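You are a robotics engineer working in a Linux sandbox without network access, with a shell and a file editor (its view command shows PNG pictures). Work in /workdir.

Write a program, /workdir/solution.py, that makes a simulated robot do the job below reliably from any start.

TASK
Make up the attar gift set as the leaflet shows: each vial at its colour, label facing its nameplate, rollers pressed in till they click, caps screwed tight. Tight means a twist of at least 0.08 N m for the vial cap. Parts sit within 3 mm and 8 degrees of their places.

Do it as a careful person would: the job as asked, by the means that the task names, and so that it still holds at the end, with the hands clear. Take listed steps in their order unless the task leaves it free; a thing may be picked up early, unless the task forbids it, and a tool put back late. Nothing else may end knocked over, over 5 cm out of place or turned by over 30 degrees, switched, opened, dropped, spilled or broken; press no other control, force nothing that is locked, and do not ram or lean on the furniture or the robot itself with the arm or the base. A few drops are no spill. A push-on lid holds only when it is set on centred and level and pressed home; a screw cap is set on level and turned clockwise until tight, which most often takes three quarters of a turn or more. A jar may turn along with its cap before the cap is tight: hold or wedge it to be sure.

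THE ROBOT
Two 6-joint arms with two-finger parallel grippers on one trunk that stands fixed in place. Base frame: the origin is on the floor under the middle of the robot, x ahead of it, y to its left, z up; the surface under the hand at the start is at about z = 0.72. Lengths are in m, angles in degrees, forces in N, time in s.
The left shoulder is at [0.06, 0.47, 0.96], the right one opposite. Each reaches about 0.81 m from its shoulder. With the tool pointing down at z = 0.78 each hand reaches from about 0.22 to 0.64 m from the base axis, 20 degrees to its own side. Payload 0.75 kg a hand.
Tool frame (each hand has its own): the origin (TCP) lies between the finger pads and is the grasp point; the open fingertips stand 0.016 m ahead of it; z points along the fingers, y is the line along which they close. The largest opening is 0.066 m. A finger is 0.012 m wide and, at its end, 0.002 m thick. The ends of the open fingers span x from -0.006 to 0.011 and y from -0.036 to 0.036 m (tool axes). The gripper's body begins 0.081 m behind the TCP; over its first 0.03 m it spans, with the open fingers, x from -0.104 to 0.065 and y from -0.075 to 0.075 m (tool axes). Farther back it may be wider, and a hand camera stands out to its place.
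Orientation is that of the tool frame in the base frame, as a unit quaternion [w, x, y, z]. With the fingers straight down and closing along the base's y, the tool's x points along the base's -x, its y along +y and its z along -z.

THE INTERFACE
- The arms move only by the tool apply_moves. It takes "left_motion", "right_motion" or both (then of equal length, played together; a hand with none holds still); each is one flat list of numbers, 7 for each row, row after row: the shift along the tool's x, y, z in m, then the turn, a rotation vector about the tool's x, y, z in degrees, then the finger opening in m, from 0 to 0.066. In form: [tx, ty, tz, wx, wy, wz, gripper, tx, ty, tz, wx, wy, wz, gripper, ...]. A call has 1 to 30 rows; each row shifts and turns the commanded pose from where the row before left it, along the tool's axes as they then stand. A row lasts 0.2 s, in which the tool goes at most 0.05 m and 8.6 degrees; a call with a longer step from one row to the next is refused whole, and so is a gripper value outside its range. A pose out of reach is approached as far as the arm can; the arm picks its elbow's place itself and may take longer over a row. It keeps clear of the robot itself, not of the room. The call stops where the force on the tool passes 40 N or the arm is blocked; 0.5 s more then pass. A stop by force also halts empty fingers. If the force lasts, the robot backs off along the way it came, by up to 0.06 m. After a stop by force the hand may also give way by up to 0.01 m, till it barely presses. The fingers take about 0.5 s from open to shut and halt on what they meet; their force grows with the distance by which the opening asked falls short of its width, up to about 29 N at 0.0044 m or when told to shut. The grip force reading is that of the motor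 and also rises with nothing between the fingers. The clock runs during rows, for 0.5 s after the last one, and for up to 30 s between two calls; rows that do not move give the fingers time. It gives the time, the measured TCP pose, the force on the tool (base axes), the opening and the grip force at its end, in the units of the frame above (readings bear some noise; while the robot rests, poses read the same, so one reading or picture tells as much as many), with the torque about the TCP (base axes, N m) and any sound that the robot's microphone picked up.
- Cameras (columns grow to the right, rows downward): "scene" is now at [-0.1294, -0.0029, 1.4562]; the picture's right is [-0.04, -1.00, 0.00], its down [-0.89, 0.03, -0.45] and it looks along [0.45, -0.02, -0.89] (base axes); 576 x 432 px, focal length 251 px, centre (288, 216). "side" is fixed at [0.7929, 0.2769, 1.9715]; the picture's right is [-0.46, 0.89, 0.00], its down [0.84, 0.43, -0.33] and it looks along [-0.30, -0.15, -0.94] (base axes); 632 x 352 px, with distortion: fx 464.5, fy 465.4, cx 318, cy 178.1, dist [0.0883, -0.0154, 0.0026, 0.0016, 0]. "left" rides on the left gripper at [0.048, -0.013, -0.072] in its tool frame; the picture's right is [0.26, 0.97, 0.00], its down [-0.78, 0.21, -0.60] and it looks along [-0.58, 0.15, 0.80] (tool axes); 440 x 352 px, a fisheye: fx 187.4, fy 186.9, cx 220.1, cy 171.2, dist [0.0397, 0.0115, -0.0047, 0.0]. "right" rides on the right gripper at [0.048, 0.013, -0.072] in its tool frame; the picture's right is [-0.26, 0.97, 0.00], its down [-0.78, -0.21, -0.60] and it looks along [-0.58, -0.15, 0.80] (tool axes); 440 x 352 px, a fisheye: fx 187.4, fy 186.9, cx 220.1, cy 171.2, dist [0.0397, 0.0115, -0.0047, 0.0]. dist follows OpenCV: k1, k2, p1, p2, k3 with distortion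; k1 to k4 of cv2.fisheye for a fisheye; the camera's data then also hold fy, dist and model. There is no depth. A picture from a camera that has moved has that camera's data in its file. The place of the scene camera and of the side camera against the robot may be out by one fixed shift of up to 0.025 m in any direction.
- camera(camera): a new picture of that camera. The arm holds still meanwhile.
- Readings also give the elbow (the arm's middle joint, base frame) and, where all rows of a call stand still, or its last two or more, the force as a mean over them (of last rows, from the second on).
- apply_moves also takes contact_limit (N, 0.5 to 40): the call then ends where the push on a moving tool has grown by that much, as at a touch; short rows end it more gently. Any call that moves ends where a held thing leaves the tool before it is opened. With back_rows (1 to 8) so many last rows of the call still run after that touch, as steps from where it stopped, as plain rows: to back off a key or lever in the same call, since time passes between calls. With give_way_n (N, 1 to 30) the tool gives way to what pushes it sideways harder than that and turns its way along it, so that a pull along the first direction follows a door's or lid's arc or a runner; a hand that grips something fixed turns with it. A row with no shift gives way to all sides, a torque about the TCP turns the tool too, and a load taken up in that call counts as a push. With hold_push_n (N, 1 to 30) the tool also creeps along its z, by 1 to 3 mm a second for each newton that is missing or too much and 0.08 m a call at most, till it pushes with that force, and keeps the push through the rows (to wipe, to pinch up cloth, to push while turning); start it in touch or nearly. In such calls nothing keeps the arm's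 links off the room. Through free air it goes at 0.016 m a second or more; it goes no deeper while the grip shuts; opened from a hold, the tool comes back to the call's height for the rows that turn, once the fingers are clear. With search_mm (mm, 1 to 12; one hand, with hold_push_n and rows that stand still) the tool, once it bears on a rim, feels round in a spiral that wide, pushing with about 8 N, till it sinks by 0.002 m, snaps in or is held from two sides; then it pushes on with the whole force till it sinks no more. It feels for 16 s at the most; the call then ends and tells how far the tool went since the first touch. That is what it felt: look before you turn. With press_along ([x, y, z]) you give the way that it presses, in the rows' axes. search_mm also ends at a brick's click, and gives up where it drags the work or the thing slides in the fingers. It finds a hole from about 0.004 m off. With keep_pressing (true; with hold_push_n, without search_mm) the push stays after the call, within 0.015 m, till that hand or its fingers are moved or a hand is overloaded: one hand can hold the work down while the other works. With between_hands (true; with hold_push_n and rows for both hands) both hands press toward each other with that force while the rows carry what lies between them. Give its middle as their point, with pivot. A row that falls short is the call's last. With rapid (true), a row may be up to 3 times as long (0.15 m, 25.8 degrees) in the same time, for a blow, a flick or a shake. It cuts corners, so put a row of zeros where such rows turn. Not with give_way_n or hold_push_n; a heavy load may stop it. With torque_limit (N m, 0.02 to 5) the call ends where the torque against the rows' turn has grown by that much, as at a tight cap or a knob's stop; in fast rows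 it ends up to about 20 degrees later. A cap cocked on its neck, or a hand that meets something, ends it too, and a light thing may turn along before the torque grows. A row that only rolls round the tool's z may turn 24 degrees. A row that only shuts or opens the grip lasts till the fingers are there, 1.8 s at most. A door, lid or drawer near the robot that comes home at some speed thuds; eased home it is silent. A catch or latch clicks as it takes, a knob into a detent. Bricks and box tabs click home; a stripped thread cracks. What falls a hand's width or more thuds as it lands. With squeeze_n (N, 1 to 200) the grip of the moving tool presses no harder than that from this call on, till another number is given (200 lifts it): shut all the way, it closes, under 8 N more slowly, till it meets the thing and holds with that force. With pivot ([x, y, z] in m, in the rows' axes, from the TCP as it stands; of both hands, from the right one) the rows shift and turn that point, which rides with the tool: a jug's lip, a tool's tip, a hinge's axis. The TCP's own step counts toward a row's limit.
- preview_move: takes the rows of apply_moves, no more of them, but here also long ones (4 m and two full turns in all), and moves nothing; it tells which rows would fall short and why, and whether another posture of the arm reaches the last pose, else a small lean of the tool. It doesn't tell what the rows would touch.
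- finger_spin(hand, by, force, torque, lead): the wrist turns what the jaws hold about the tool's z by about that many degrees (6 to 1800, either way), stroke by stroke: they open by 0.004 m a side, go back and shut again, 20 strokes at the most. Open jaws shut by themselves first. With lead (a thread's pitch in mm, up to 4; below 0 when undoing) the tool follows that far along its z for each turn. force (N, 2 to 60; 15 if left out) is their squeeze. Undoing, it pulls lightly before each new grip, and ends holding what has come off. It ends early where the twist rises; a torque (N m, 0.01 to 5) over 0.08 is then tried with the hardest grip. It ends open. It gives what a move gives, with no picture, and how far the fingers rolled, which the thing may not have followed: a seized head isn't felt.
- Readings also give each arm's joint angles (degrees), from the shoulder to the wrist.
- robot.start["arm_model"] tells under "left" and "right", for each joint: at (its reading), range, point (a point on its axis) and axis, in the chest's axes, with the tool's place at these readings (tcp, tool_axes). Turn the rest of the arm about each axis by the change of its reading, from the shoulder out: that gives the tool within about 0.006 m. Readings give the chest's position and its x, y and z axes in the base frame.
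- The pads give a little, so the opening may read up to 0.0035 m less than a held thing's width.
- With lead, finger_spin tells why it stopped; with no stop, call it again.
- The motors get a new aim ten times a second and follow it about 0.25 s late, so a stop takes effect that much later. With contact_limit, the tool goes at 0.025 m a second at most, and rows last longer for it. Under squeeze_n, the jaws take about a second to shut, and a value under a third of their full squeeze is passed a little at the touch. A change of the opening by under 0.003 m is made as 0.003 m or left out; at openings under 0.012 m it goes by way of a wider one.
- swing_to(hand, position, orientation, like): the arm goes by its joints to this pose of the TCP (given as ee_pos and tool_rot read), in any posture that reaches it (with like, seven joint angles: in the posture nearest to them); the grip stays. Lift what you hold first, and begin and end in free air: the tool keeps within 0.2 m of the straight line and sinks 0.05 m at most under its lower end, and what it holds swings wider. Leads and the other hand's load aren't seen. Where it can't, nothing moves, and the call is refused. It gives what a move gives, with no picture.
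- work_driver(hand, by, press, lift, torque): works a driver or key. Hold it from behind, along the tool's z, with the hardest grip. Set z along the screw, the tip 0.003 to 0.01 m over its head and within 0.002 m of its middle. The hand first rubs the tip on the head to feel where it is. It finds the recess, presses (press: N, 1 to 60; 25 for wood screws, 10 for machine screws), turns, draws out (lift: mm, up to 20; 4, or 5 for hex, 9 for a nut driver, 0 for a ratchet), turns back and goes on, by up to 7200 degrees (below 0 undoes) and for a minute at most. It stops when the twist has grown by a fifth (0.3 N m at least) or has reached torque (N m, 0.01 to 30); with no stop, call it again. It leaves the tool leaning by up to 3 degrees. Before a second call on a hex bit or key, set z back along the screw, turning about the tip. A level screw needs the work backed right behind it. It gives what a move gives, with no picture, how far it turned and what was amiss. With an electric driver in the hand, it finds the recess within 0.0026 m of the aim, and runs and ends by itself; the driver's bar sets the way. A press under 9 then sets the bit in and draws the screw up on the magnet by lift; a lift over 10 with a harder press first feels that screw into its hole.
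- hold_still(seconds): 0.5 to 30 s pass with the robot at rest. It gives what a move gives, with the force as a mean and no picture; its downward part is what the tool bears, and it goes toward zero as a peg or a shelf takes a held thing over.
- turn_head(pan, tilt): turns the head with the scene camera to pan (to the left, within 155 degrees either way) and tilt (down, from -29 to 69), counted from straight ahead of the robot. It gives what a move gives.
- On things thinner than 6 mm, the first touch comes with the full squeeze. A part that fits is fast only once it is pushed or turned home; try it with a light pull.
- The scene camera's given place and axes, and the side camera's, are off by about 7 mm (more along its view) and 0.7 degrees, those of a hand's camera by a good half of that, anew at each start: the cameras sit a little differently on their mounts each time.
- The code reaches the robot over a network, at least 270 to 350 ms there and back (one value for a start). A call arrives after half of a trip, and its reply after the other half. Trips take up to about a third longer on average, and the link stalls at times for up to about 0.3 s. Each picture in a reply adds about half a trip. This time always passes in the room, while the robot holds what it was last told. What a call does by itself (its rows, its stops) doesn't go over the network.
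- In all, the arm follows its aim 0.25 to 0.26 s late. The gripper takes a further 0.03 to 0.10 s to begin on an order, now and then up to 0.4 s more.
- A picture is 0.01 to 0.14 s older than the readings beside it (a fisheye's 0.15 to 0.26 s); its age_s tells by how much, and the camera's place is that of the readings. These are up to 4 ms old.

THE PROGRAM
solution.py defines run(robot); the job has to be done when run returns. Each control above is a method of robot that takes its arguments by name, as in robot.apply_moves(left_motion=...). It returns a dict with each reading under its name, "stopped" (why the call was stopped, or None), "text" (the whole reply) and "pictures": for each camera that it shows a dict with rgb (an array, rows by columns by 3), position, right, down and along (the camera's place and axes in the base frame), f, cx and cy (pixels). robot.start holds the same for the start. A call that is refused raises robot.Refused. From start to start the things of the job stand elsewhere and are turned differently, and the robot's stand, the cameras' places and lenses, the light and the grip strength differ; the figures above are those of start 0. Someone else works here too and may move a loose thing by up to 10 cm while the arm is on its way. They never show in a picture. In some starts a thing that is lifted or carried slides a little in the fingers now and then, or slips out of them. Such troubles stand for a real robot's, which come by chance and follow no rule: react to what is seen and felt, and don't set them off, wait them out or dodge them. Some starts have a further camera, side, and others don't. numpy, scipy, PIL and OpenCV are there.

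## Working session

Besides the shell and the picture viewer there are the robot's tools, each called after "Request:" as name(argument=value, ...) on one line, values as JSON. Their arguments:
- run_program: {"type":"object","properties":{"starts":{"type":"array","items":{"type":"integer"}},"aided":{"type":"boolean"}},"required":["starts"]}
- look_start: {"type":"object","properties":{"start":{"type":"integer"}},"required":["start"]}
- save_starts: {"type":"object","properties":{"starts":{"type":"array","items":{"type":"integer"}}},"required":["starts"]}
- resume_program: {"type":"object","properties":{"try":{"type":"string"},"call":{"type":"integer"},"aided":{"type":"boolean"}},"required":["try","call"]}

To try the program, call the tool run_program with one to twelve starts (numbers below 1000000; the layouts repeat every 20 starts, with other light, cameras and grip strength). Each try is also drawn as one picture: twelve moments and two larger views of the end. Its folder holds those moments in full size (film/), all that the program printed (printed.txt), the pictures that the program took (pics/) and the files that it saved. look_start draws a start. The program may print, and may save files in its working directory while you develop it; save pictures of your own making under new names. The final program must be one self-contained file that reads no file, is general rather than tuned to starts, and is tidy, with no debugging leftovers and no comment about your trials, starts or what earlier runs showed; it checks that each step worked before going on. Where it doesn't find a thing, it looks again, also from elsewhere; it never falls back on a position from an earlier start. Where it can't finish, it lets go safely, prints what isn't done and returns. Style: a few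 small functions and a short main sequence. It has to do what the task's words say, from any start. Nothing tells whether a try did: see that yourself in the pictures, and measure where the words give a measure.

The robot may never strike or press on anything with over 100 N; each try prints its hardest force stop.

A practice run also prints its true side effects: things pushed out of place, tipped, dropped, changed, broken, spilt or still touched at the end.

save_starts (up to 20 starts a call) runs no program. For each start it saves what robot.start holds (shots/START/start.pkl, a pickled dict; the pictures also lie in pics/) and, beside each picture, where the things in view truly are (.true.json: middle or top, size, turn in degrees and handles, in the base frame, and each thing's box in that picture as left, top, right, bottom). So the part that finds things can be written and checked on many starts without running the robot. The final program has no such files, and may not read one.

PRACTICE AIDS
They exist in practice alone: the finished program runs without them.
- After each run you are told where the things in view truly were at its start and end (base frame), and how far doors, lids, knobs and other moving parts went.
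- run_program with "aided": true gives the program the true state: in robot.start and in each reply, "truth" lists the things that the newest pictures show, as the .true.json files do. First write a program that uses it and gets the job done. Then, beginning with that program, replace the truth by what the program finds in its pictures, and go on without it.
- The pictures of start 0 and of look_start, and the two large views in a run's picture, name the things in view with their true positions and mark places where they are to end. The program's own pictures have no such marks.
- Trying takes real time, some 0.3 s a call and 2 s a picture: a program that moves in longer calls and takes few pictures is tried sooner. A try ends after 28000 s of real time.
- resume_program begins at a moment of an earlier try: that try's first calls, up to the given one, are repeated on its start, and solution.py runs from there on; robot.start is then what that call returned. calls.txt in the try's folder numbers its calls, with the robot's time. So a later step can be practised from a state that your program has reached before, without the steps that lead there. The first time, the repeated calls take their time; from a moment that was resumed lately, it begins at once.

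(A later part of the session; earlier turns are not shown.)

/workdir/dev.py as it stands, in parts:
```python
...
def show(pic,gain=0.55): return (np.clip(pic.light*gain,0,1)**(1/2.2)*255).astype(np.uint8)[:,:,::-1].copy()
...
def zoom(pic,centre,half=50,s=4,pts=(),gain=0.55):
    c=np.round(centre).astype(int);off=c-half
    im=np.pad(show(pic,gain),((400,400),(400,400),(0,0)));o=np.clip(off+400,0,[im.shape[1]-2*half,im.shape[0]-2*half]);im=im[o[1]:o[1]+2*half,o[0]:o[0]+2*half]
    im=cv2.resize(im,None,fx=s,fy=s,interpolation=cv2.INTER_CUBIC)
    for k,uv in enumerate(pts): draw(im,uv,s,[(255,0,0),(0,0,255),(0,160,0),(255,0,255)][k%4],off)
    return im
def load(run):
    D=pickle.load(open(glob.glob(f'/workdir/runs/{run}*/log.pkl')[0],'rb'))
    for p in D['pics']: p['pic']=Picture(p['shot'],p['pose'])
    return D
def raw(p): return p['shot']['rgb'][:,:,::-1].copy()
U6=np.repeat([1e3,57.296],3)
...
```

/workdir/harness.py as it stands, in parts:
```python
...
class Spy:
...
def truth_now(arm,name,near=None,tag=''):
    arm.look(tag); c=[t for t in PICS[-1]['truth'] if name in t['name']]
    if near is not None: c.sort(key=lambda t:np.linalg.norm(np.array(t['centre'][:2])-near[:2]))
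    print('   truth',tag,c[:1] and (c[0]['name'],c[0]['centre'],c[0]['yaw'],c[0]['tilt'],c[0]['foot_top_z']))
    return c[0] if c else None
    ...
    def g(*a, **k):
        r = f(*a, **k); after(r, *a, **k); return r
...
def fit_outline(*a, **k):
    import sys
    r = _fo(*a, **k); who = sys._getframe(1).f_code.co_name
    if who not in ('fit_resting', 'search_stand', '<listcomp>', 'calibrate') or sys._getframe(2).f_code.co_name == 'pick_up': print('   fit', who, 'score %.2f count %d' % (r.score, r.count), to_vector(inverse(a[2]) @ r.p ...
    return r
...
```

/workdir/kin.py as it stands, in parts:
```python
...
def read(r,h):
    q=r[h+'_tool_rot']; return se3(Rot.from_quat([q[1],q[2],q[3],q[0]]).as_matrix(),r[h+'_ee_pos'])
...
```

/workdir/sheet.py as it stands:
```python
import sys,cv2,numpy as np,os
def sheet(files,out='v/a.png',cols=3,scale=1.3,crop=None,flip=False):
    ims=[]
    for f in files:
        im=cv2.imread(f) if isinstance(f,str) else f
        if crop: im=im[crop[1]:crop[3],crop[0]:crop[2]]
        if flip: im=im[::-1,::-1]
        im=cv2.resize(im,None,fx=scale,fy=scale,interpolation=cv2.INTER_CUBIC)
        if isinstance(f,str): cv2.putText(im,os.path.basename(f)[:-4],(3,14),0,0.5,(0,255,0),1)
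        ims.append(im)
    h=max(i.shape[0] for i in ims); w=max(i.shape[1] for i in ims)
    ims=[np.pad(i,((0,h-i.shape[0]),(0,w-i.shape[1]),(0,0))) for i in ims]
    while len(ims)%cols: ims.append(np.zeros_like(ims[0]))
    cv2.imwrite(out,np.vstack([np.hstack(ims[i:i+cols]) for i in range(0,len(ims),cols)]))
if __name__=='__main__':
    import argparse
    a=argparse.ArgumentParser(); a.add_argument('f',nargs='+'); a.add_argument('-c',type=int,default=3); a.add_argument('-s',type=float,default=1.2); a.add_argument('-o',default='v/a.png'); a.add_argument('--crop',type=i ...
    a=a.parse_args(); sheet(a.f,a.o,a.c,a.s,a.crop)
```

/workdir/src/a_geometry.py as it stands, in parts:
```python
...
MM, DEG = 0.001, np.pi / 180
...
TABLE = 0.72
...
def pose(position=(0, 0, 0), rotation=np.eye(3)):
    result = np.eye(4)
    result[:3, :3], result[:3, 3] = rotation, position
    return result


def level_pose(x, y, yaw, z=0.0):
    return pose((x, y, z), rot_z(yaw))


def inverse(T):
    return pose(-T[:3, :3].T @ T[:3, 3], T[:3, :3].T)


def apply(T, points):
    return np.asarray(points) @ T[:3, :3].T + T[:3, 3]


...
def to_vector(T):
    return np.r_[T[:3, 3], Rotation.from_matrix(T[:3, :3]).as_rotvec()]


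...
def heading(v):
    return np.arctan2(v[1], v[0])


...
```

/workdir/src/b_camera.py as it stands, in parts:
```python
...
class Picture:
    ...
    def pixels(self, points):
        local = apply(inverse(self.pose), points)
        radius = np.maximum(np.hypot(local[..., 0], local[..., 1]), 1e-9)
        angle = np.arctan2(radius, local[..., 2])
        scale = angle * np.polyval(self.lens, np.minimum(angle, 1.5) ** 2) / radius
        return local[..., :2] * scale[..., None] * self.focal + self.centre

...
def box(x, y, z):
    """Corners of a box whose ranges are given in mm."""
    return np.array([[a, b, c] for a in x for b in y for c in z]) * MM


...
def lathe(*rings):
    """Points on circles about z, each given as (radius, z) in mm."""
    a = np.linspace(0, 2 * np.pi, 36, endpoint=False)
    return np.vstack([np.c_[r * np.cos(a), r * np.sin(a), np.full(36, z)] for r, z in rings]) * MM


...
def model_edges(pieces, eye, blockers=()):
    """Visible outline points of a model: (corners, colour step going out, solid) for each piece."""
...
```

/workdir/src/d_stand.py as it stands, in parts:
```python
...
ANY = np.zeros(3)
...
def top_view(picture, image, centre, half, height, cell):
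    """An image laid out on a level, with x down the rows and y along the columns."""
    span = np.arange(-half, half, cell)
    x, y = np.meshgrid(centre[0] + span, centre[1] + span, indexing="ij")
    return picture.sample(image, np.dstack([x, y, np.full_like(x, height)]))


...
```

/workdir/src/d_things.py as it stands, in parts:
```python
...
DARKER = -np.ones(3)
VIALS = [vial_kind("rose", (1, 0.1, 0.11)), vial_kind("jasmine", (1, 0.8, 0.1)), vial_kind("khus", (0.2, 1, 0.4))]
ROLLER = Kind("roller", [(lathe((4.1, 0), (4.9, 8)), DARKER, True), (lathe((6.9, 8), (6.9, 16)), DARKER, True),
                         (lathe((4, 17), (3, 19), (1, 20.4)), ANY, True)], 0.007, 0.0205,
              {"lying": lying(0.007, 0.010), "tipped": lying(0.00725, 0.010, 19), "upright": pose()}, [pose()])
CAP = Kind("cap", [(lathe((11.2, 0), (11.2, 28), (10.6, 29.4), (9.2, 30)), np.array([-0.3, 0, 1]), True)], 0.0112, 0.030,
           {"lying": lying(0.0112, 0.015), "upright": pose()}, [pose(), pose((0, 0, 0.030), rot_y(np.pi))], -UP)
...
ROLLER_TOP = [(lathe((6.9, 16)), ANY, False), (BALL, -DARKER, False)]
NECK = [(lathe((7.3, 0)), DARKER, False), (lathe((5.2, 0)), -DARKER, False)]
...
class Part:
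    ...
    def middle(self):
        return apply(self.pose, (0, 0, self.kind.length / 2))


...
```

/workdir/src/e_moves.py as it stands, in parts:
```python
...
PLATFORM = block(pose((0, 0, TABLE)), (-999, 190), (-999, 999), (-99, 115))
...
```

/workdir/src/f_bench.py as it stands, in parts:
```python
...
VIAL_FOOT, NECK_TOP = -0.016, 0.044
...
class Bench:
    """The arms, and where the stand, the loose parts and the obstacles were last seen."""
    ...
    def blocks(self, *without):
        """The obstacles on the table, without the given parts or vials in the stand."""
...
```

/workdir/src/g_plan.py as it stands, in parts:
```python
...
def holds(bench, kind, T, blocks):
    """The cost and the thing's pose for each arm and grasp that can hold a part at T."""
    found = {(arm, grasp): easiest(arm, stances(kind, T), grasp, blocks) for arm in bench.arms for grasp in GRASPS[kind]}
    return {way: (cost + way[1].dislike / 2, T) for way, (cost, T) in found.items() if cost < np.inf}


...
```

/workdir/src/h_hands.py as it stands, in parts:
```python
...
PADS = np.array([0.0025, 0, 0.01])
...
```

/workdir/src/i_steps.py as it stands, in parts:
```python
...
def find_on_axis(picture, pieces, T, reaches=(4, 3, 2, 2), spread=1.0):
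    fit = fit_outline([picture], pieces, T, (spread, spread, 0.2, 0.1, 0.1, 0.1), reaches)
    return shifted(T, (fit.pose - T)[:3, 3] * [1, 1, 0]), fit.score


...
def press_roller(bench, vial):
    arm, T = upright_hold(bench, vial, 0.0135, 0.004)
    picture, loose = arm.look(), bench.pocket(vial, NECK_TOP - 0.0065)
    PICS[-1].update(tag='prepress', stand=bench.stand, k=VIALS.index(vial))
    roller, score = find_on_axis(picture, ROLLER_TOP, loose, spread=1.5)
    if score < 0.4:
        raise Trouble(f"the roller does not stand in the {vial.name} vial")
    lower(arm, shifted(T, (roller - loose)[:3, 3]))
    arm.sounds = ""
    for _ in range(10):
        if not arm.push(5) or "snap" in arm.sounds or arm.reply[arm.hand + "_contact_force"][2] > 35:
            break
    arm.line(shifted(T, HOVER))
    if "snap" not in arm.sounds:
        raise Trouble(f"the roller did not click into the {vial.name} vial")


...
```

```bash
cd /workdir && cut -c1-190 runs/016_start3/out.txt | sed -n 1,125p | grep -v "fit fit_\|fit find_in"; 
```

```text
stand [465.93  26.06 744.     0.     0.    16.76] calls 2
[ 0.86 -0.06 -0.23 -3.06  1.76 -1.38] [-1.97  1.65  1.12 -0.03  0.32  0.16]
[ 1.4   0.43 -0.25 -4.73  1.22 -3.36] [-1.03  4.42 -1.56 -0.18  0.16 -0.12]
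survey ['cap 0.88 [0.32 0.07]', 'cap 0.85 [0.32 0.2 ]', 'cap 0.82 [0.4  0.19]', 'rose 0.78 [ 0.43 -0.09]', 'khus 0.75 [ 0.41 -0.17]', 'jasmine 0.60 [ 0.49 -0.11]', 'roller 0.62 [0.34 0.27]',
CHECKPOINT survey call 28 t 53.4
PLAN stand left final pitch 16 cost 1.9  [0.47 0.03 0.74] [ 0.34 -0.06  0.74] cam z -0.28 -0.28
   fit stand n31 est [464.86  27.28 732.  ] tilt 0 yaw 16 true-est [5.14 2.72 0.  ] tilt 0 yaw 16.0
   fit stand n33 est [465.16  27.01 732.  ] tilt 0 yaw 17 true-est [4.84 2.99 0.  ] tilt 0 yaw 16.0
   fit stand n49 est [343.14 -64.43 732.  ] tilt 0 yaw 32 true-est [3.86 3.43 0.  ] tilt 0 yaw 32.0
   inspected(4, 0.67) rose n58 est [431.69 -92.59 749.8 ] tilt 0 yaw -82 true-est [3.31 3.59 0.2 ] tilt 0 yaw -83.0
PLAN rose right final pitch 0 cost 0.0  [ 0.43 -0.09  0.72] [ 0.3  -0.09  0.74] cam z 0.00 0.00
   held rose n68 est [432.12 -95.91 783.66] tilt 1 yaw -83 true-est [2.88 3.91 0.34] tilt 0 yaw -84.0
   fit stand n70 est [343.37 -64.54 732.  ] tilt 0 yaw 33 true-est [3.63 3.54 0.  ] tilt 0 yaw 32.0
   held rose n70 est [295.   -93.43 798.54] tilt 1 yaw 32 true-est [ 3.    3.43 -0.54] tilt 1 yaw 30.0
      n76 edge out -3.4 side 0.2 z -3.0 Fz 6.8
      n77 edge out 1.3 side 2.3 z -2.5 Fz -3.9
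      n78 edge out -4.0 side 5.5 z -3.6 Fz 12.5
      n79 edge out 0.3 side 5.1 z -4.3 Fz -0.2
      n80 edge out 0.1 side 5.0 z -10.9 Fz 5.2
      n81 edge out -1.2 side 4.8 z -16.0 Fz 9.6
   released rose n85 est [301.14 -94.85 758.13] tilt 0 yaw 33 true-est [ 3.86  3.85 -0.13] tilt 0 yaw 31.0
the jasmine is not where it was seen; looking again
   fit stand n99 est [347.95 -64.96 732.  ] tilt 0 yaw 32 true-est [4.05 2.96 0.  ] tilt 0 yaw 32.0
   inspected(3, 0.58) jasmine n130 est [ 491.82 -106.48  749.24] tilt 0 yaw 61 true-est [3.18 5.48 0.76] tilt 0 yaw 66.0
PLAN jasmine right final pitch 10 cost 0.1  [ 0.49 -0.11  0.72] [ 0.35 -0.06  0.74] cam z -0.17 -0.17
   held jasmine n140 est [ 490.42 -106.45  781.61] tilt 1 yaw 64 true-est [3.58 3.45 1.39] tilt 1 yaw 64.0
   fit stand n142 est [349.42 -65.34 732.  ] tilt 0 yaw 33 true-est [2.58 3.34 0.  ] tilt 0 yaw 32.0
   held jasmine n142 est [341.85 -64.38 793.62] tilt 2 yaw 33 true-est [ 3.15  3.38 -0.62] tilt 1 yaw 33.0
      n154 edge out -2.1 side 1.7 z -3.6 Fz 6.2
      n155 edge out 2.2 side -0.3 z -2.1 Fz -4.3
      n156 edge out 2.7 side -0.5 z -12.1 Fz 3.3
      n157 edge out 2.2 side -0.4 z -16.0 Fz 7.1
   released jasmine n161 est [348.81 -67.57 758.06] tilt 0 yaw 32 true-est [ 3.19  3.57 -0.06] tilt 0 yaw 32.0
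   inspected(3, 0.75) khus n167 est [ 412.53 -169.66  749.49] tilt 0 yaw -28 true-est [3.47 4.66 0.51] tilt 0 yaw -28.0
PLAN khus right final pitch 0 cost 0.0  [ 0.41 -0.17  0.72] [ 0.4  -0.04  0.74] cam z -0.00 -0.00
   held khus n180 est [ 411.89 -168.81  787.12] tilt 1 yaw -30 true-est [ 4.11  3.81 -0.12] tilt 1 yaw -29.0
   fit stand n182 est [348.93 -69.68 732.  ] tilt 0 yaw 33 true-est [3.07 5.68 0.  ] tilt 0 yaw 32.0
   held khus n182 est [392.33 -34.78 790.59] tilt 1 yaw 33 true-est [ 3.67  4.78 -0.59] tilt 1 yaw 34.0
      n189 edge out -3.4 side 0.2 z -1.4 Fz 1.5
      n190 edge out 2.1 side 0.3 z 0.6 Fz -3.6
      n191 edge out -0.6 side 0.6 z -7.7 Fz 2.2
      n192 edge out 4.2 side 1.3 z -6.3 Fz -4.9
      n193 edge out 3.3 side 1.6 z -8.0 Fz 2.1
      n194 edge out 7.8 side 2.3 z -5.6 Fz -3.6
      n195 edge out 6.5 side 3.4 z -7.7 Fz 1.4
   fit stand n198 est [350.13 -76.39 732.  ] tilt 0 yaw 32 true-est [3.87 4.39 0.  ] tilt 0 yaw 31.0
   held khus n198 est [395.23 -36.41 796.64] tilt 1 yaw 34 true-est [ 3.77  4.41 -0.64] tilt 0 yaw 34.0
      n202 edge out -3.0 side -0.3 z -2.8 Fz 4.4
      n203 edge out 3.5 side -0.7 z -2.9 Fz -2.8
      n204 edge out 4.7 side -0.9 z -8.7 Fz 2.0
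      n205 edge out 5.0 side -1.3 z -15.6 Fz 2.1
   released khus n209 est [395.44 -51.39 758.44] tilt 0 yaw 32 true-est [ 3.56  4.39 -0.44] tilt 0 yaw 32.0
CHECKPOINT vials call 210 t 377.6
   inspected(3, 0.73) roller n217 est [344.09 270.81 727.01] tilt 90 yaw -43 true-est [ 3.91  3.19 -0.01] tilt 90 yaw 137.0
PLAN roller left stage pitch 65 cost 4.4  [0.34 0.28 0.73] [0.27 0.13 0.73] cam z 0.42 0.42
   released roller n241 est [271.19 119.15 726.62] tilt 90 yaw -60 true-est [4.81 2.85 0.38] tilt 90 yaw 29.0
   inspected(4, 0.56) roller n249 est [271.1  119.34 727.06] tilt 90 yaw -57 true-est [ 4.9   2.66 -0.06] tilt 90 yaw 29.0
PLAN roller right final pitch 55 cost 0.5  [0.27 0.13 0.73] [ 0.3  -0.11  0.78] cam z -0.57 0.82
   fit stand n266 est [347.6  -79.37 732.  ] tilt 0 yaw 31 true-est [3.4  3.37 0.  ] tilt 0 yaw 31.0
   held roller n266 est [ 348.59 -111.35  831.93] tilt 3 yaw 167 true-est [3.41 4.35 2.07] tilt 2 yaw -25.0
   fit find_on_axis score 0.92 count 35 [-0.33 -0.03  0.04  0.   -0.    0.  ]
      n277 edge out -0.3 side 0.1 z 1.8 Fz -0.1
      n281 edge out -0.3 side -0.1 z -0.9 Fz -1.3
      n283 edge out 0.6 side 0.0 z -5.8 Fz 1.1
   released roller n287 est [ 298.56 -107.93  792.47] tilt 0 yaw 167 true-est [ 4.44  3.93 -0.47] tilt 0 yaw -29.0
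   fit find_on_axis score 0.75 count 30 [ 0.26  0.28  0.04  0.   -0.    0.  ]
  [302 apply_moves] 526.4 None ['heard: snap']
   inspected(3, 0.68) roller n310 est [463.   262.09 727.27] tilt 90 yaw -45 true-est [ 4.    2.91 -0.27] tilt 90 yaw 134.0
the roller cannot be brought to its place; looking again
   fit stand n315 est [346.47 -79.19 732.  ] tilt 0 yaw 31 true-est [3.53 3.19 0.  ] tilt 0 yaw 31.0
   inspected(4, 0.56) roller n349 est [450.07 362.97 727.01] tilt 90 yaw 168 true-est [ 4.93  2.03 -0.01] tilt 90 yaw -12.0
PLAN roller left stage pitch 90 cost 5.1  [0.46 0.36 0.73] [0.39 0.05 0.73] cam z 0.00 0.00
   released roller n366 est [390.26  60.24 728.24] tilt 90 yaw 60 true-est [ 3.74  2.76 -1.24] tilt 90 yaw 149.0
   inspected(3, 0.83) roller n372 est [389.43  60.52 727.32] tilt 90 yaw 60 true-est [ 4.57  2.48 -0.32] tilt 90 yaw 149.0
PLAN roller left final pitch 55 cost 0.5  [0.38 0.05 0.73] [ 0.35 -0.08  0.78] cam z -0.57 0.82
   fit stand n384 est [345.96 -79.69 732.  ] tilt 0 yaw 31 true-est [4.04 3.69 0.  ] tilt 0 yaw 31.0
   held roller n384 est [365.93 -41.53 821.72] tilt 4 yaw -119 true-est [ 5.07  3.53 -0.72] tilt 1 yaw 4.0
   fit find_on_axis score 0.74 count 32 [ 0.52  0.66 -0.14  0.   -0.   -0.  ]
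      n388 edge out -0.4 side 0.2 z 1.7 Fz -1.1
      n391 edge out 0.3 side -0.1 z -1.0 Fz -0.6
      n395 edge out 0.8 side 0.4 z -5.4 Fz -0.1
   released roller n399 est [346.06 -79.71 792.85] tilt 0 yaw -119 true-est [ 4.94  4.71 -0.85] tilt 0 yaw 3.0
   fit find_on_axis score 0.74 count 32 [ 0.86 -0.57  0.02  0.    0.    0.  ]
  [408 apply_moves] 730.5 None ['heard: snap']
the roller is not where it was seen; looking again
   fit stand n419 est [346.98 -79.12 732.  ] tilt 0 yaw 31 true-est [3.02 3.12 0.  ] tilt 0 yaw 31.0
   inspected(3, 0.75) roller n451 est [462.65 262.11 727.28] tilt 90 yaw -46 true-est [ 4.35  2.89 -0.28] tilt 90 yaw 134.0
the roller cannot be brought to its place; looking again
   fit stand n456 est [346.39 -79.43 732.  ] tilt 0 yaw 31 true-est [3.61 3.43 0.  ] tilt 0 yaw 31.0
the roller is not where it was seen; looking again
   fit stand n491 est [346.54 -79.84 732.  ] tilt 0 yaw 31 true-est [3.46 3.84 0.  ] tilt 0 yaw 31.0
   inspected(3, 0.69) roller n523 est [462.97 261.99 727.22] tilt 90 yaw -43 true-est [ 4.03  3.01 -0.22] tilt 90 yaw 134.0
the roller cannot be brought to its place; looking again
   fit stand n528 est [346.2  -79.23 732.  ] tilt 0 yaw 31 true-est [3.8  3.23 0.  ] tilt 0 yaw 31.0
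```

```bash
cd /workdir && cut -c1-190 runs/016_start4/out.txt | sed -n 66,158p | grep -v "fit fit_"; 
```

```text
   held roller n190 est [393.75  -8.94 821.95] tilt 3 yaw -118 true-est [-2.75 -4.06 -0.95] tilt 0 yaw 57.0
   fit find_on_axis score 0.98 count 40 [ 0.36 -1.05 -0.2   0.    0.    0.  ]
      n196 edge out -0.1 side 0.1 z 3.3 Fz 0.7
      n200 edge out 1.3 side 1.0 z 0.1 Fz 2.1
      n204 edge out 1.6 side 2.2 z -0.5 Fz 12.7
      n210 edge out 1.6 side -0.2 z 1.9 Fz 0.7
      n214 edge out 2.3 side 0.3 z -0.4 Fz 6.4
      n218 edge out 3.3 side 2.5 z -0.8 Fz 8.1
      n225 edge out -1.4 side -0.2 z 1.7 Fz 1.2
      n229 edge out -1.3 side 0.2 z -0.6 Fz 4.5
      n233 edge out 0.1 side 1.1 z -1.2 Fz 16.0
      n244 edge out -1.5 side 2.9 z -0.3 Fz -3.9
      n245 edge out -0.1 side 1.9 z -0.9 Fz 10.4
      n249 edge out -0.3 side -0.0 z -6.0 Fz -1.3
   released roller n253 est [370.65 -48.16 792.29] tilt 0 yaw -119 true-est [-1.65 -6.84 -0.29] tilt 0 yaw 52.0
   fit find_on_axis score 0.83 count 35 [-3.21  0.04  0.04 -0.   -0.   -0.  ]
  [266 apply_moves] 455.7 None ['heard: snap']
   inspected(3, 0.65) roller n274 est [612.97 193.32 727.24] tilt 90 yaw -105 true-est [ 0.03 -6.32 -0.24] tilt 90 yaw 75.0
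PLAN roller left stage pitch 90 cost 9.3 ends [0.62 0.2  0.73] [0.46 0.12 0.73] cam z -0.50 0.00
   released roller n293 est [451.02 119.98 727.72] tilt 90 yaw -150 true-est [-4.02 -1.98 -0.72] tilt 90 yaw 119.0
   inspected(3, 0.72) roller n299 est [448.26 123.19 727.51] tilt 90 yaw -150 true-est [-1.26 -5.19 -0.51] tilt 90 yaw 119.0
PLAN roller left final pitch 55 cost 0.4  [0.46 0.13 0.73] [ 0.34 -0.    0.78] cam z -0.57 0.82
   fit stand n308 est [341.23  -3.67 732.  ] tilt 0 yaw 123 true-est [-2.23 -4.33  0.  ] tilt 0 yaw 122.0
   fit find_in_hand score 0.74 count 32 [ 1.41 -0.04  0.03 -0.    2.98  0.03]
   held roller n308 est [368.63  29.55 821.27] tilt 3 yaw -133 true-est [-2.63 -4.55 -1.27] tilt 2 yaw 47.0
   fit find_on_axis score 0.82 count 36 [ 0.37 -0.92 -0.16 -0.   -0.   -0.  ]
      n313 edge out 0.1 side -0.1 z 2.7 Fz -0.2
      n317 edge out 0.2 side -0.0 z -0.1 Fz 3.5
      n321 edge out 1.2 side 2.1 z 0.1 Fz 16.9
      n324 edge out 1.1 side -0.2 z 1.7 Fz 1.8
      n328 edge out 1.8 side 0.9 z 0.2 Fz 7.2
      n332 edge out 2.8 side 3.6 z -0.0 Fz 9.0
      n340 edge out -1.0 side -0.3 z 2.7 Fz -0.4
      n344 edge out -0.5 side -0.2 z -0.3 Fz 6.7
      n348 edge out -0.5 side 2.5 z -0.5 Fz 11.0
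      n355 edge out 0.0 side 1.5 z 1.8 Fz 2.3
      n359 edge out 0.0 side 2.7 z -0.6 Fz 5.3
      n363 edge out 0.1 side 3.1 z -1.6 Fz 16.5
      n374 edge out 2.1 side -3.4 z 0.6 Fz -1.1
      n378 edge out 2.6 side -2.2 z -0.7 Fz 5.7
      n382 edge out 2.2 side -0.3 z -1.3 Fz 10.6
      n386 edge out 1.2 side 1.8 z 2.4 Fz 0.9
      n388 edge out 1.9 side 1.3 z -1.2 Fz 3.1
      n392 edge out 3.1 side 2.7 z -1.8 Fz 16.9
      n403 edge out -1.3 side -2.3 z 2.0 Fz -0.2
      n405 edge out -0.9 side -1.9 z -1.5 Fz 1.4
      n409 edge out -0.2 side -0.3 z -2.2 Fz 13.2
      n420 edge out 1.5 side -1.8 z 2.8 Fz -1.8
      n424 edge out 2.8 side -1.7 z -1.4 Fz 1.2
      n428 edge out 3.5 side -0.0 z -1.9 Fz 6.8
      n432 edge out -1.6 side 1.7 z 1.7 Fz 0.9
      n435 edge out -0.8 side 1.1 z -1.7 Fz 2.0
      n439 edge out -0.0 side 3.0 z -2.2 Fz 13.5
the roller does not find the neck; looking again
   released roller n452 est [448.98  -0.74 727.96] tilt 90 yaw 90 true-est [ 1.02 -3.26 -0.96] tilt 90 yaw -1.0
   fit stand n456 est [346.97  -5.57 732.  ] tilt 0 yaw 123 true-est [-2.97 -4.43  0.  ] tilt 0 yaw 123.0
   inspected(4, 0.74) roller n490 est [266.91 148.36 727.15] tilt 90 yaw -101 true-est [-0.91 -3.36 -0.15] tilt 90 yaw 78.0
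PLAN roller left stage pitch 90 cost 9.2 ends [0.27 0.16 0.73] [0.39 0.11 0.73] cam z 0.26 0.00
   released roller n511 est [391.73 120.01 728.07] tilt 90 yaw 90 true-est [-2.73 -2.01 -1.07] tilt 90 yaw 2.0
   inspected(3, 0.78) roller n517 est [389.84 121.98 726.84] tilt 90 yaw 94 true-est [-0.84 -3.98  0.16] tilt 90 yaw 2.0
PLAN roller left final pitch 65 cost 0.7  [0.39 0.11 0.73] [ 0.35 -0.01  0.78] cam z -0.42 0.91
   fit stand n525 est [345.78  -5.65 732.  ] tilt 0 yaw 123 true-est [-1.78 -4.35  0.  ] tilt 0 yaw 123.0
   fit find_in_hand score 0.26 count 10 [ 0.77 -0.09  0.04  0.03 -1.41  0.02]
   held roller n525 est [373.34  27.56 821.35] tilt 1 yaw -132 true-est [-1.34 -4.56  1.65] tilt 0 yaw 58.0
   fit find_on_axis score 0.79 count 31 [-0.77 -0.46 -0.08  0.    0.    0.  ]
      n529 edge out 0.1 side -0.4 z 2.6 Fz -1.1
      n533 edge out -0.4 side 1.3 z -1.4 Fz -1.1
      n537 edge out 0.0 side 2.4 z -2.0 Fz 4.4
      n542 edge out 1.1 side -0.1 z 1.6 Fz -0.8
      n543 edge out 2.0 side 0.1 z -1.9 Fz 5.2
      n547 edge out 2.2 side 2.1 z -2.0 Fz 5.6
      n552 edge out -1.7 side -0.3 z 2.4 Fz 0.5
      n554 edge out -1.3 side 0.1 z -1.8 Fz 1.0
      n558 edge out -1.1 side 1.3 z -2.1 Fz 13.3
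      n565 edge out 0.0 side 1.4 z 2.0 Fz 0.9
      n566 edge out -0.3 side 1.7 z -2.0 Fz 6.7
      n570 edge out -0.0 side 2.6 z -1.9 Fz 11.2
      n576 edge out 0.1 side -0.9 z 2.6 Fz -0.5
      n579 edge out -0.2 side -1.6 z -1.5 Fz 0.4
      n583 edge out 0.6 side -0.4 z -2.1 Fz 7.6
      n590 edge out 1.6 side 1.8 z 2.1 Fz 0.8
      n593 edge out 1.0 side 1.3 z -2.2 Fz -4.2
      n596 edge out 1.4 side 2.0 z -5.4 Fz 0.4
   released roller n600 est [347.23  -8.35 792.86] tilt 1 yaw -132 true-est [-3.23 -3.65 -0.86] tilt 0 yaw 59.0
   fit find_on_axis score 0.36 count 15 [ 0.69 -0.4   0.01  0.    0.    0.  ]
Traceback (most recent call last):
```

```bash
cd /workdir && cat > t26.py <<'EOF'
exec(open('dev.py').read())
ims=[]
for run in sys.argv[1].split(','):
  D=load(run)
  for p in [p for p in D['pics'] if p['tag']=='hover' and p['kind']=='roller']:
    pic=p['pic'];N=p['stand']@pose(((-56+56*p['k'])*MM,0,NECK_TOP))
    neck,sc=find_on_axis(pic,NECK,N,spread=.4)
    H=p['tool']@p['held']
    def ov(M,T): return pic.pixels(apply(T,model_edges(M,apply(inverse(T),pic.eye))[0]))
    a=zoom(pic,pic.pixels(neck[:3,3]),24,5,[ov(NECK,neck)[::2]],gain=.4)
    b=zoom(pic,pic.pixels(apply(H,(0,0,.011))),30,4,[ov(ROLLER_TOP,H)[::2],ov(ROLLER.pieces[:2],H)[::2]],gain=.4)
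    im=np.vstack([a,b]);cv2.putText(im,'%s %d %.2f'%(run[-2:],p['n'],sc),(3,14),0,.5,(0,255,0),1);ims.append(im)
sheet(ims,'v/a.png',6,1)
EOF
python t26.py 016_start4,016_start0,016_start3,016_start9
```

```text
(no output)
```

View /workdir/v/a.png

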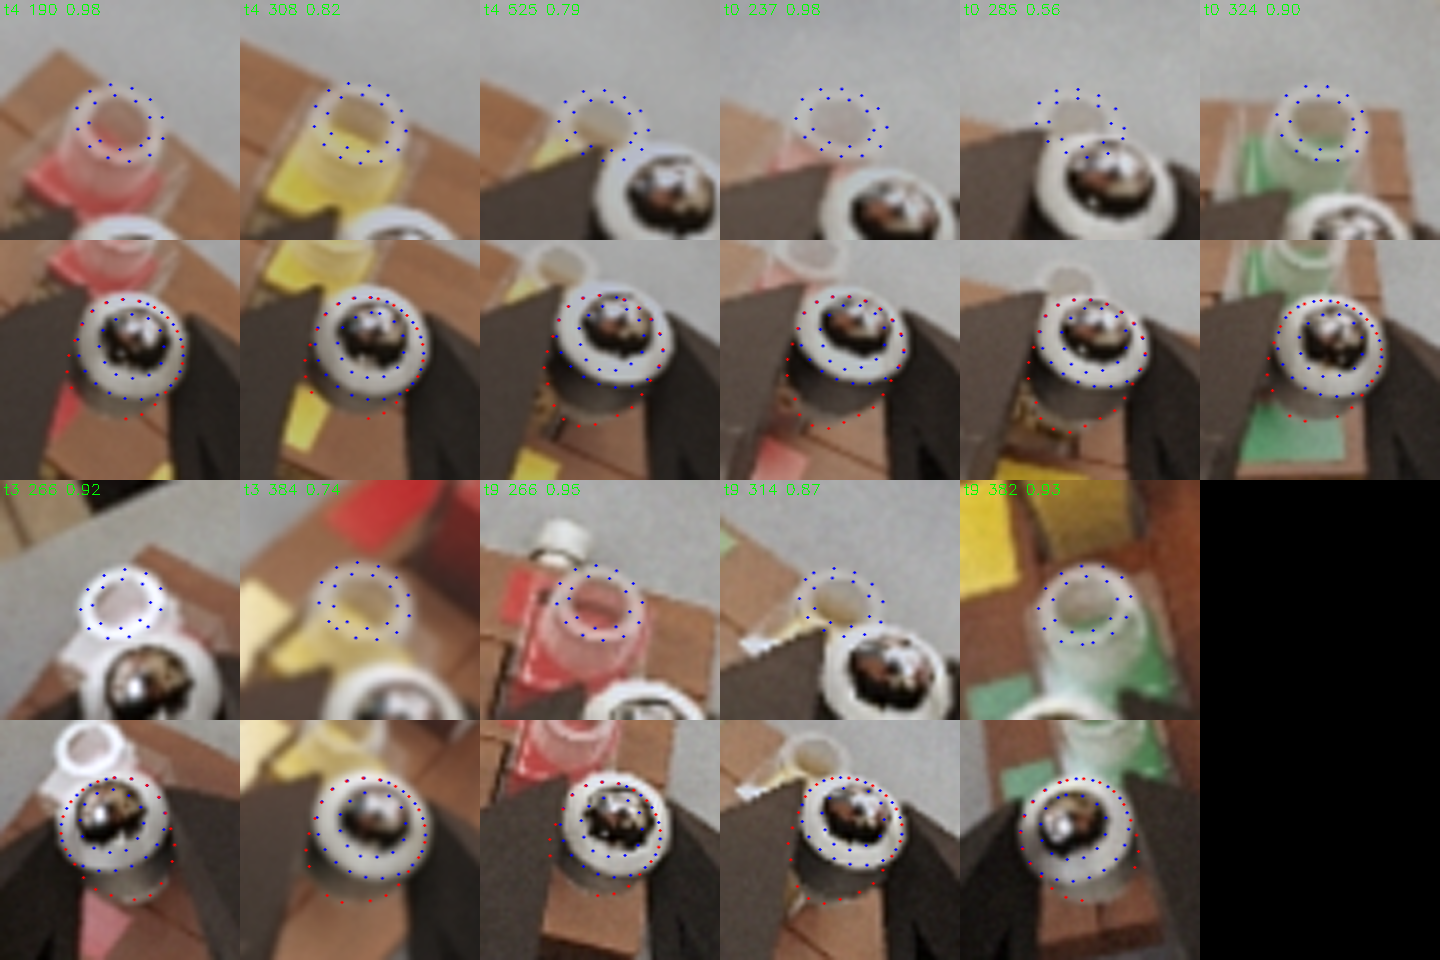

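```bash
cd /workdir && cat > t27.py <<'EOF'
exec(open('dev.py').read())
class Rb: start=pickle.load(open('shots/0/start.pkl','rb'))
KINDS = {k.name: k for k in VIALS + [ROLLER, CAP]}
def load_ck(name):
    B=Bench(Rb);d, arms, parts, built, extra = pickle.load(open(name, 'rb')); un = lambda p: Part(KINDS[p[0]], *p[1:])
    vars(B).update(d); B.parts = [un(p) for p in parts]; B.built = {KINDS[k]: [un(p) for p in b] for k, b in built.items()}
    return B
if __name__=='__main__':
    B=load_ck(glob.glob('runs/016_start3/ck_377*')[0])
    for p in B.parts: print(p.kind.name,p.middle,heading(p.pose[:,2])/DEG,p.score)
    for into,half,r in B.room: print(to_vector(inverse(into))*U6,half*1e3)
    p=[p for p in B.parts if p.kind is ROLLER and abs(p.middle[1]-.262)<.01 and p.middle[0]>.45][0]
    p.pose=level_pose(.463,.262,-45*DEG,TABLE)@ROLLER.rests['lying']
    for nm,bl in (('all',B.blocks(p)),('noroom',[b for b in B.blocks(p)[len(B.room):]]),('none',[PLATFORM])):
        h=holds(B,ROLLER,p.pose,bl);print(nm,[(a.hand,round(np.arccos(-g.pose[2,2])/DEG),round(float(c),1)) for (a,g),(c,T) in h.items()])
    D=load('016_start3');ims=[raw(q) for q in D['pics'] if 304<=q['n']<=310]
    sheet(ims,'v/a.png',3,1)
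EOF
python t27.py
```

```text
cap [0.32 0.2  0.73] 90.89463461749692 0.9
cap [0.4  0.19 0.73] 110.21539466560493 0.8888888888888888
cap [0.32 0.07 0.73] 40.832947015001494 0.8235294117647058
roller [0.34 0.27 0.73] -40.80495533664942 0.6470588235294118
roller [0.46 0.26 0.73] -42.51552276771359 0.5849056603773585
roller [0.23 0.06 0.73] -78.6228247100184 0.5714285714285714
roller [0.45 0.36 0.73] 24.79689515639482 0.5306122448979592
[-404.5    0.   728.     0.     0.     0. ] [594.5 999.  107. ]
[ 851.99 -112.01  752.22   -1.21   24.98    5.44] [150.  312.  204.5]
[493.  223.  727.5   0.    0.   90. ] [71.  21.   7.5]
[ 490.  -446.   727.5    0.     0.    90. ] [14.  56.   7.5]
all []
noroom [('left', 65, 0.0), ('left', 65, 3.3), ('left', 75, 0.1), ('left', 75, 3.1), ('left', 90, 0.3), ('left', 90, 2.6), ('left', 105, 1.1), ('left', 105, 1.4), ('left', 90, 2.5), ('left', 90, 2.5)]
none [('left', 65, 0.0), ('left', 65, 3.3), ('left', 75, 0.1), ('left', 75, 3.1), ('left', 90, 0.3), ('left', 90, 2.6), ('left', 105, 1.1), ('left', 105, 1.4), ('left', 90, 2.5), ('left', 90, 2.5)]
```

View /workdir/v/a.png

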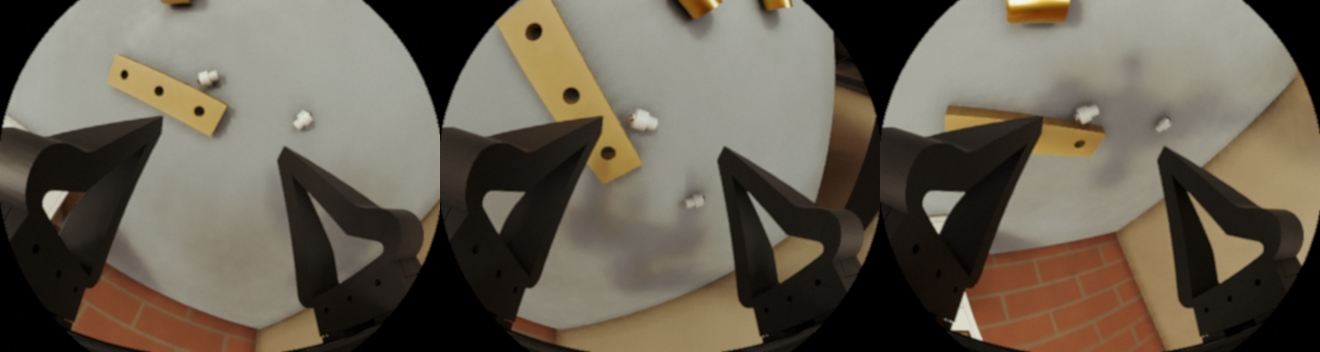

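```bash
cd /workdir && cat > t28.py <<'EOF'
exec(open('dev.py').read())
D=load('016_start3');P=[q['pic'] for q in D['pics'] if 304<=q['n']<=310]
res=[]
for h in (8,10,12,14):
  for L in (62,65,68,70):
    for W in (15,16,17,18,20):
        f=fit_outline(P,[(box((-L,L),(-W,W),(0,)),ANY,False)],level_pose(.493,.223,0,TABLE+h*MM),(4,4,.3,.1,.1,3),(6,4,3,2,2))
        res.append((round(f.score,2),h,L,W,(f.pose[:3,3]*1e3).round(1)))
for r in sorted(res,key=lambda r:-r[0])[:6]: print(r)
EOF
python t28.py
```

```text
(np.float64(0.08), 10, 62, 20, array([494.6, 222.9, 729.9]))
(np.float64(0.08), 12, 62, 17, array([493.9, 224.2, 732. ]))
(np.float64(0.08), 12, 62, 18, array([493.9, 223.5, 732. ]))
(np.float64(0.08), 12, 62, 20, array([494.2, 223.3, 731.9]))
(np.float64(0.07), 8, 62, 16, array([496.2, 222.3, 728. ]))
(np.float64(0.07), 8, 62, 20, array([493.6, 223.1, 728. ]))
```

```bash
cd /workdir && cat > t28.py <<'EOF'
exec(open('dev.py').read())
D=load('016_start3');P=[q['pic'] for q in D['pics'] if 304<=q['n']<=310]
ims=[]
for h in (6,12):
  for p in P:
    im=top_view(p,show(p),np.array([.49,.23]),.08,TABLE+h*MM,.0004).copy()
    for a in range(0,400,25):
        for b in range(0,400,25): cv2.circle(im,(a,b),1,(255,0,0),-1)
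    ims.append(im)
sheet(ims,'v/a.png',3,1)
EOF
python t28.py
```

```text
(no output)
```

View /workdir/v/a.png

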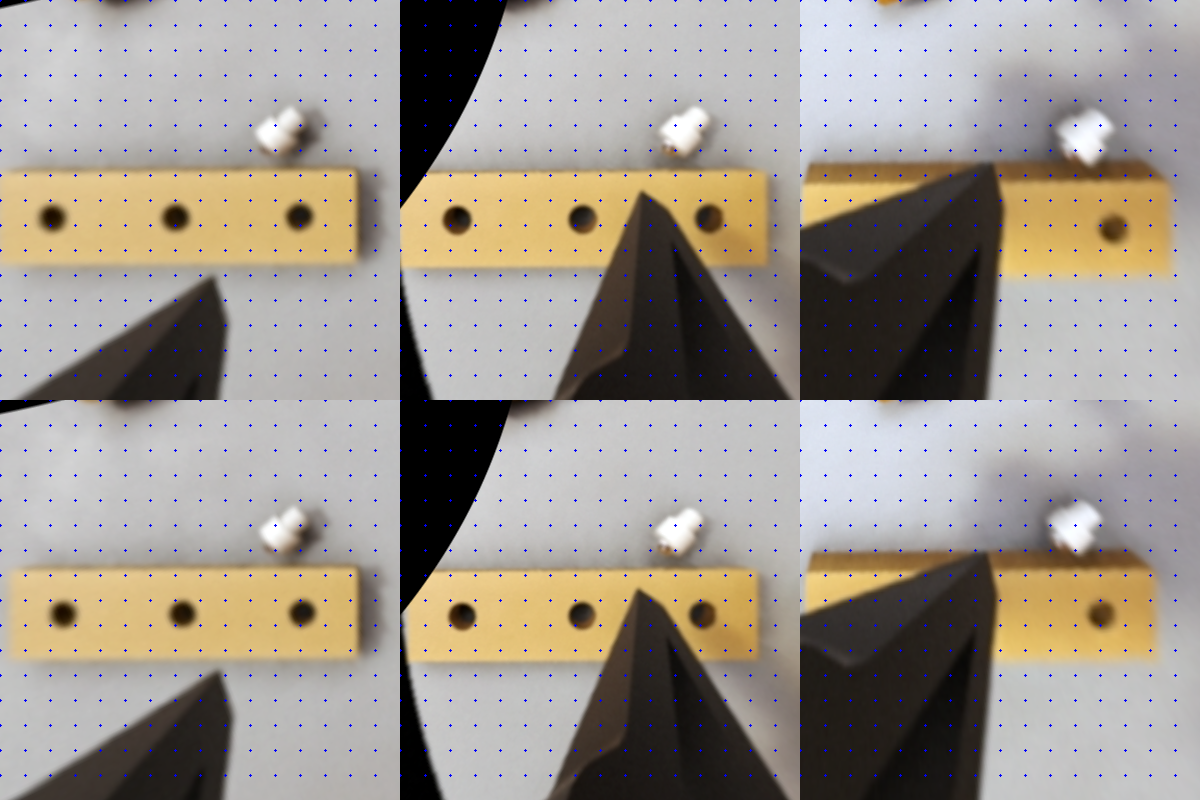

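```bash
cd /workdir && cat > t28.py <<'EOF'
exec(open('dev.py').read())
ims=[];sets=[]
for run in ('016_start4','016_start0','016_start3','016_start9'):
  D=load(run)
  for p in [p for p in D['pics'] if p['tag']=='prepress']:
    pic=p['pic'];N=p['stand']@pose(((-56+56*p['k'])*MM,0,NECK_TOP-.0065))
    t=min([t for t in p['truth'] if 'plug' in t['name']],key=lambda t:np.linalg.norm(t['centre'][:2]-N[:2,3]))
    out=[]
    for r,h in((6.6,16),(6.9,16),(7.2,16),(6.9,17)):
        T,s=find_on_axis(pic,[(lathe((r,h)),ANY,False)],N,(6,4,3,2,2),spread=1.5);out.append('%.2f'%s)
    T,s=find_on_axis(pic,ROLLER_TOP,N,(6,4,3,2,2),spread=1.5)
    print(run,p['n'],t['size'],t['foot_top_z'],out,'%.2f'%s,(T-N)[:2,3]*1e3)
    def ov(M,T): return pic.pixels(apply(T,model_edges(M,apply(inverse(T),pic.eye))[0]))
    im=zoom(pic,pic.pixels(apply(T,(0,0,.014))),20,6,[ov(ROLLER_TOP,T)[::2]],gain=.4);cv2.putText(im,'%s %d %.2f'%(run[-2:],p['n'],s),(3,14),0,.5,(0,255,0),1);ims.append(im)
sheet(ims,'v/a.png',5,1)
EOF
python t28.py
```

```text
016_start4 256 [0.014, 0.014, 0.021] [0.781, 0.802] ['0.36', '0.92', '1.00', '0.89'] 0.83 [ 1.68 -2.73]
016_start4 603 [0.014, 0.014, 0.021] [0.781, 0.802] ['0.52', '0.46', '0.52', '0.42'] 0.36 [0.16 0.45]
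016_start0 258 [0.014, 0.014, 0.021] [0.781, 0.802] ['0.48', '0.77', '0.96', '0.81'] 0.88 [0.07 1.56]
016_start0 299 [0.014, 0.014, 0.021] [0.781, 0.802] ['0.56', '0.58', '0.96', '0.62'] 0.76 [0.08 0.98]
016_start0 340 [0.014, 0.014, 0.021] [0.781, 0.802] ['0.44', '0.88', '0.93', '0.88'] 0.86 [0.25 1.89]
016_start3 289 [0.014, 0.014, 0.021] [0.781, 0.802] ['0.50', '0.60', '1.00', '0.84'] 0.75 [0.08 0.38]
016_start3 402 [0.014, 0.014, 0.021] [0.781, 0.802] ['0.58', '0.78', '0.79', '0.81'] 0.74 [ 1.03 -0.05]
016_start9 285 [0.014, 0.014, 0.021] [0.781, 0.802] ['0.48', '1.00', '1.00', '1.00'] 0.84 [-0.11 -0.11]
016_start9 331 [0.014, 0.014, 0.021] [0.781, 0.802] ['0.52', '0.96', '0.96', '0.96'] 0.86 [0.24 0.89]
016_start9 406 [0.014, 0.014, 0.021] [0.781, 0.802] ['0.54', '0.92', '0.96', '0.96'] 0.76 [-0.27  0.72]
```

View /workdir/v/a.png

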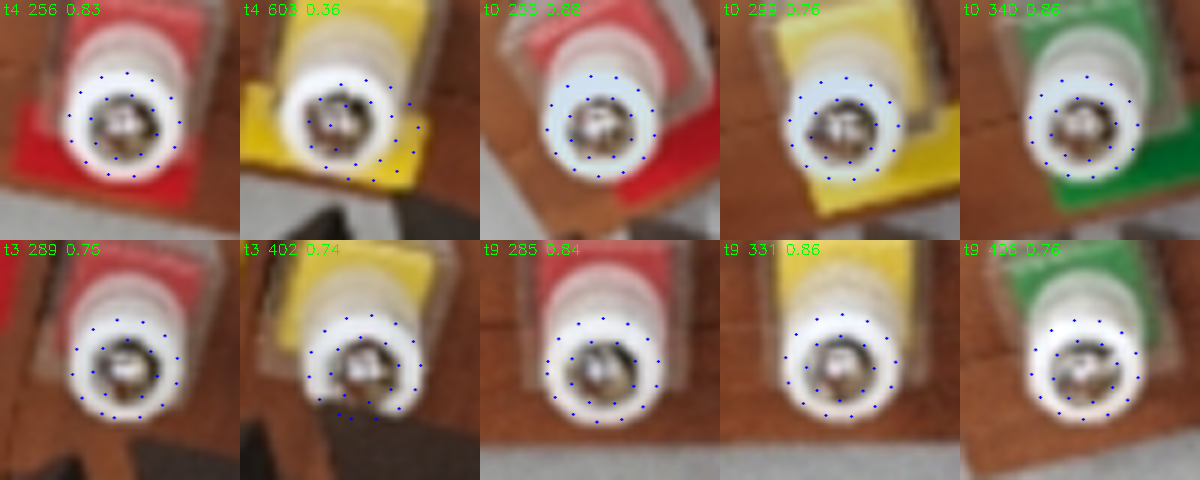

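```bash
cd /workdir && cat > t28.py <<'EOF'
exec(open('dev.py').read())
ims=[];S=[]
for run in ('016_start4','016_start0','016_start3','016_start9'):
  D=load(run);S+=[(run,p) for p in D['pics'] if p['tag']=='hover' and p['kind']=='roller']
def ball(r,h): return lathe(*[(r*np.cos(a),h+r*np.sin(a)) for a in np.radians((0,25,50,75))])
def fit(p,M,sig=(1.2,1,.3,.7,1.5,.7)):
    pieces=[(apply(p['held'],c)-PADS,s,so) for c,s,so in M]
    f=fit_outline([p['pic']],pieces,p['tool']@pose(PADS),sig,(6,4,3,2,2));return f,to_vector(inverse(p['tool']@pose(PADS))@f.pose)*U6
for r,h in((7.0,16),(7.2,16),(7.4,16),(7.2,16.7)):
    print(r,h,np.array([fit(p,[(lathe((r,h)),DARKER,False)])[0].score for _,p in S]))
for rb,hb in((4,16),(4.3,16),(4.6,16),(4,17),(4.3,17),(4.6,17),(4.3,15),(4.6,15)):
    sc=np.array([fit(p,[(lathe((7.2,16)),DARKER,False),(ball(rb,hb),-DARKER,False)])[0].score for _,p in S]);print(rb,hb,sc,sc.mean().round(2))
M=[(lathe((7.2,16)),DARKER,False),(ball(4.3,16.3),-DARKER,False)]
for run,p in S:
    f,v=fit(p,M);print(run,p['hand'],p['n'],'%.2f'%f.score,v,p['gap'])
    T=f.pose@pose(-PADS)@p['held'];pic=p['pic']
    def ov(M,T): return pic.pixels(apply(T,model_edges(M,apply(inverse(T),pic.eye))[0]))
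    ims.append(zoom(pic,pic.pixels(apply(T,(0,0,.013))),24,5,[ov(M,T)[::2],pic.pixels(apply(T,lathe((7.2,8))[::2]))],gain=.4))
sheet(ims,'v/a.png',6,1)
EOF
python t28.py
```

```text
7.0 16 [1.   0.94 0.29 0.31 0.79 0.96 0.38 1.   0.83 0.93 1.  ]
7.2 16 [1.   0.94 0.28 0.28 0.79 0.96 0.38 1.   1.   0.92 1.  ]
7.4 16 [1.   1.   0.35 0.28 0.83 0.96 0.43 1.   1.   1.   1.  ]
7.2 16.7 [1.   1.   0.32 0.93 0.83 0.96 0.31 1.   1.   0.92 1.  ]
4 16 [0.62 0.55 0.64 0.53 0.59 0.7  0.34 0.68 0.7  0.54 0.71] 0.6
4.3 16 [0.86 0.89 0.79 0.87 0.67 0.73 0.5  0.72 0.73 0.78 0.65] 0.74
4.6 16 [0.93 1.   0.92 0.95 0.88 0.85 0.84 0.91 0.83 0.97 0.96] 0.91
4 17 [0.6  0.64 0.64 0.57 0.59 0.6  0.58 0.6  0.6  0.54 0.72] 0.61
4.3 17 [0.9  0.89 0.69 0.92 0.75 0.9  0.64 0.89 0.77 0.78 0.96] 0.83
4.6 17 [0.93 0.93 0.76 0.82 0.88 0.94 0.85 1.   0.98 0.9  1.  ] 0.91
4.3 15 [0.61 0.67 0.26 0.61 0.44 0.63 0.5  0.69 0.67 0.61 0.68] 0.58
4.6 15 [0.74 0.76 0.33 0.86 0.65 0.58 0.56 0.64 0.6  0.63 0.63] 0.64
016_start4 left 190 0.93 [ 0.84  0.1  -0.04 -0.03 -0.16 -0.04] 0.013
016_start4 left 308 0.91 [ 1.39 -0.12 -0.03 -0.02 -0.12 -0.02] 0.0131
016_start4 left 525 0.79 [ 1.82  0.1  -0.07 -0.02  1.24 -0.05] 0.0131
016_start0 left 237 0.87 [ 1.2  -0.05 -0.05 -0.02  0.76 -0.03] 0.0131
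016_start0 left 285 0.75 [ 0.55 -0.01 -0.08 -0.05  0.9  -0.12] 0.0131
016_start0 left 324 0.76 [ 0.63  0.08 -0.08 -0.03  0.34 -0.04] 0.013
016_start3 right 266 0.57 [ 0.98 -0.05 -0.03 -0.01 -0.15 -0.03] 0.0129
016_start3 left 384 0.80 [ 0.69  0.02 -0.08 -0.03  0.31 -0.05] 0.0129
016_start9 left 266 0.73 [ 1.31  0.39 -0.1  -0.07  1.04 -0.09] 0.0132
016_start9 left 314 0.78 [ 0.26  0.17 -0.06 -0.02  0.11 -0.02] 0.0132
016_start9 right 382 0.69 [ 0.15  0.11  0.01 -0.   -0.7   0.  ] 0.0132
```

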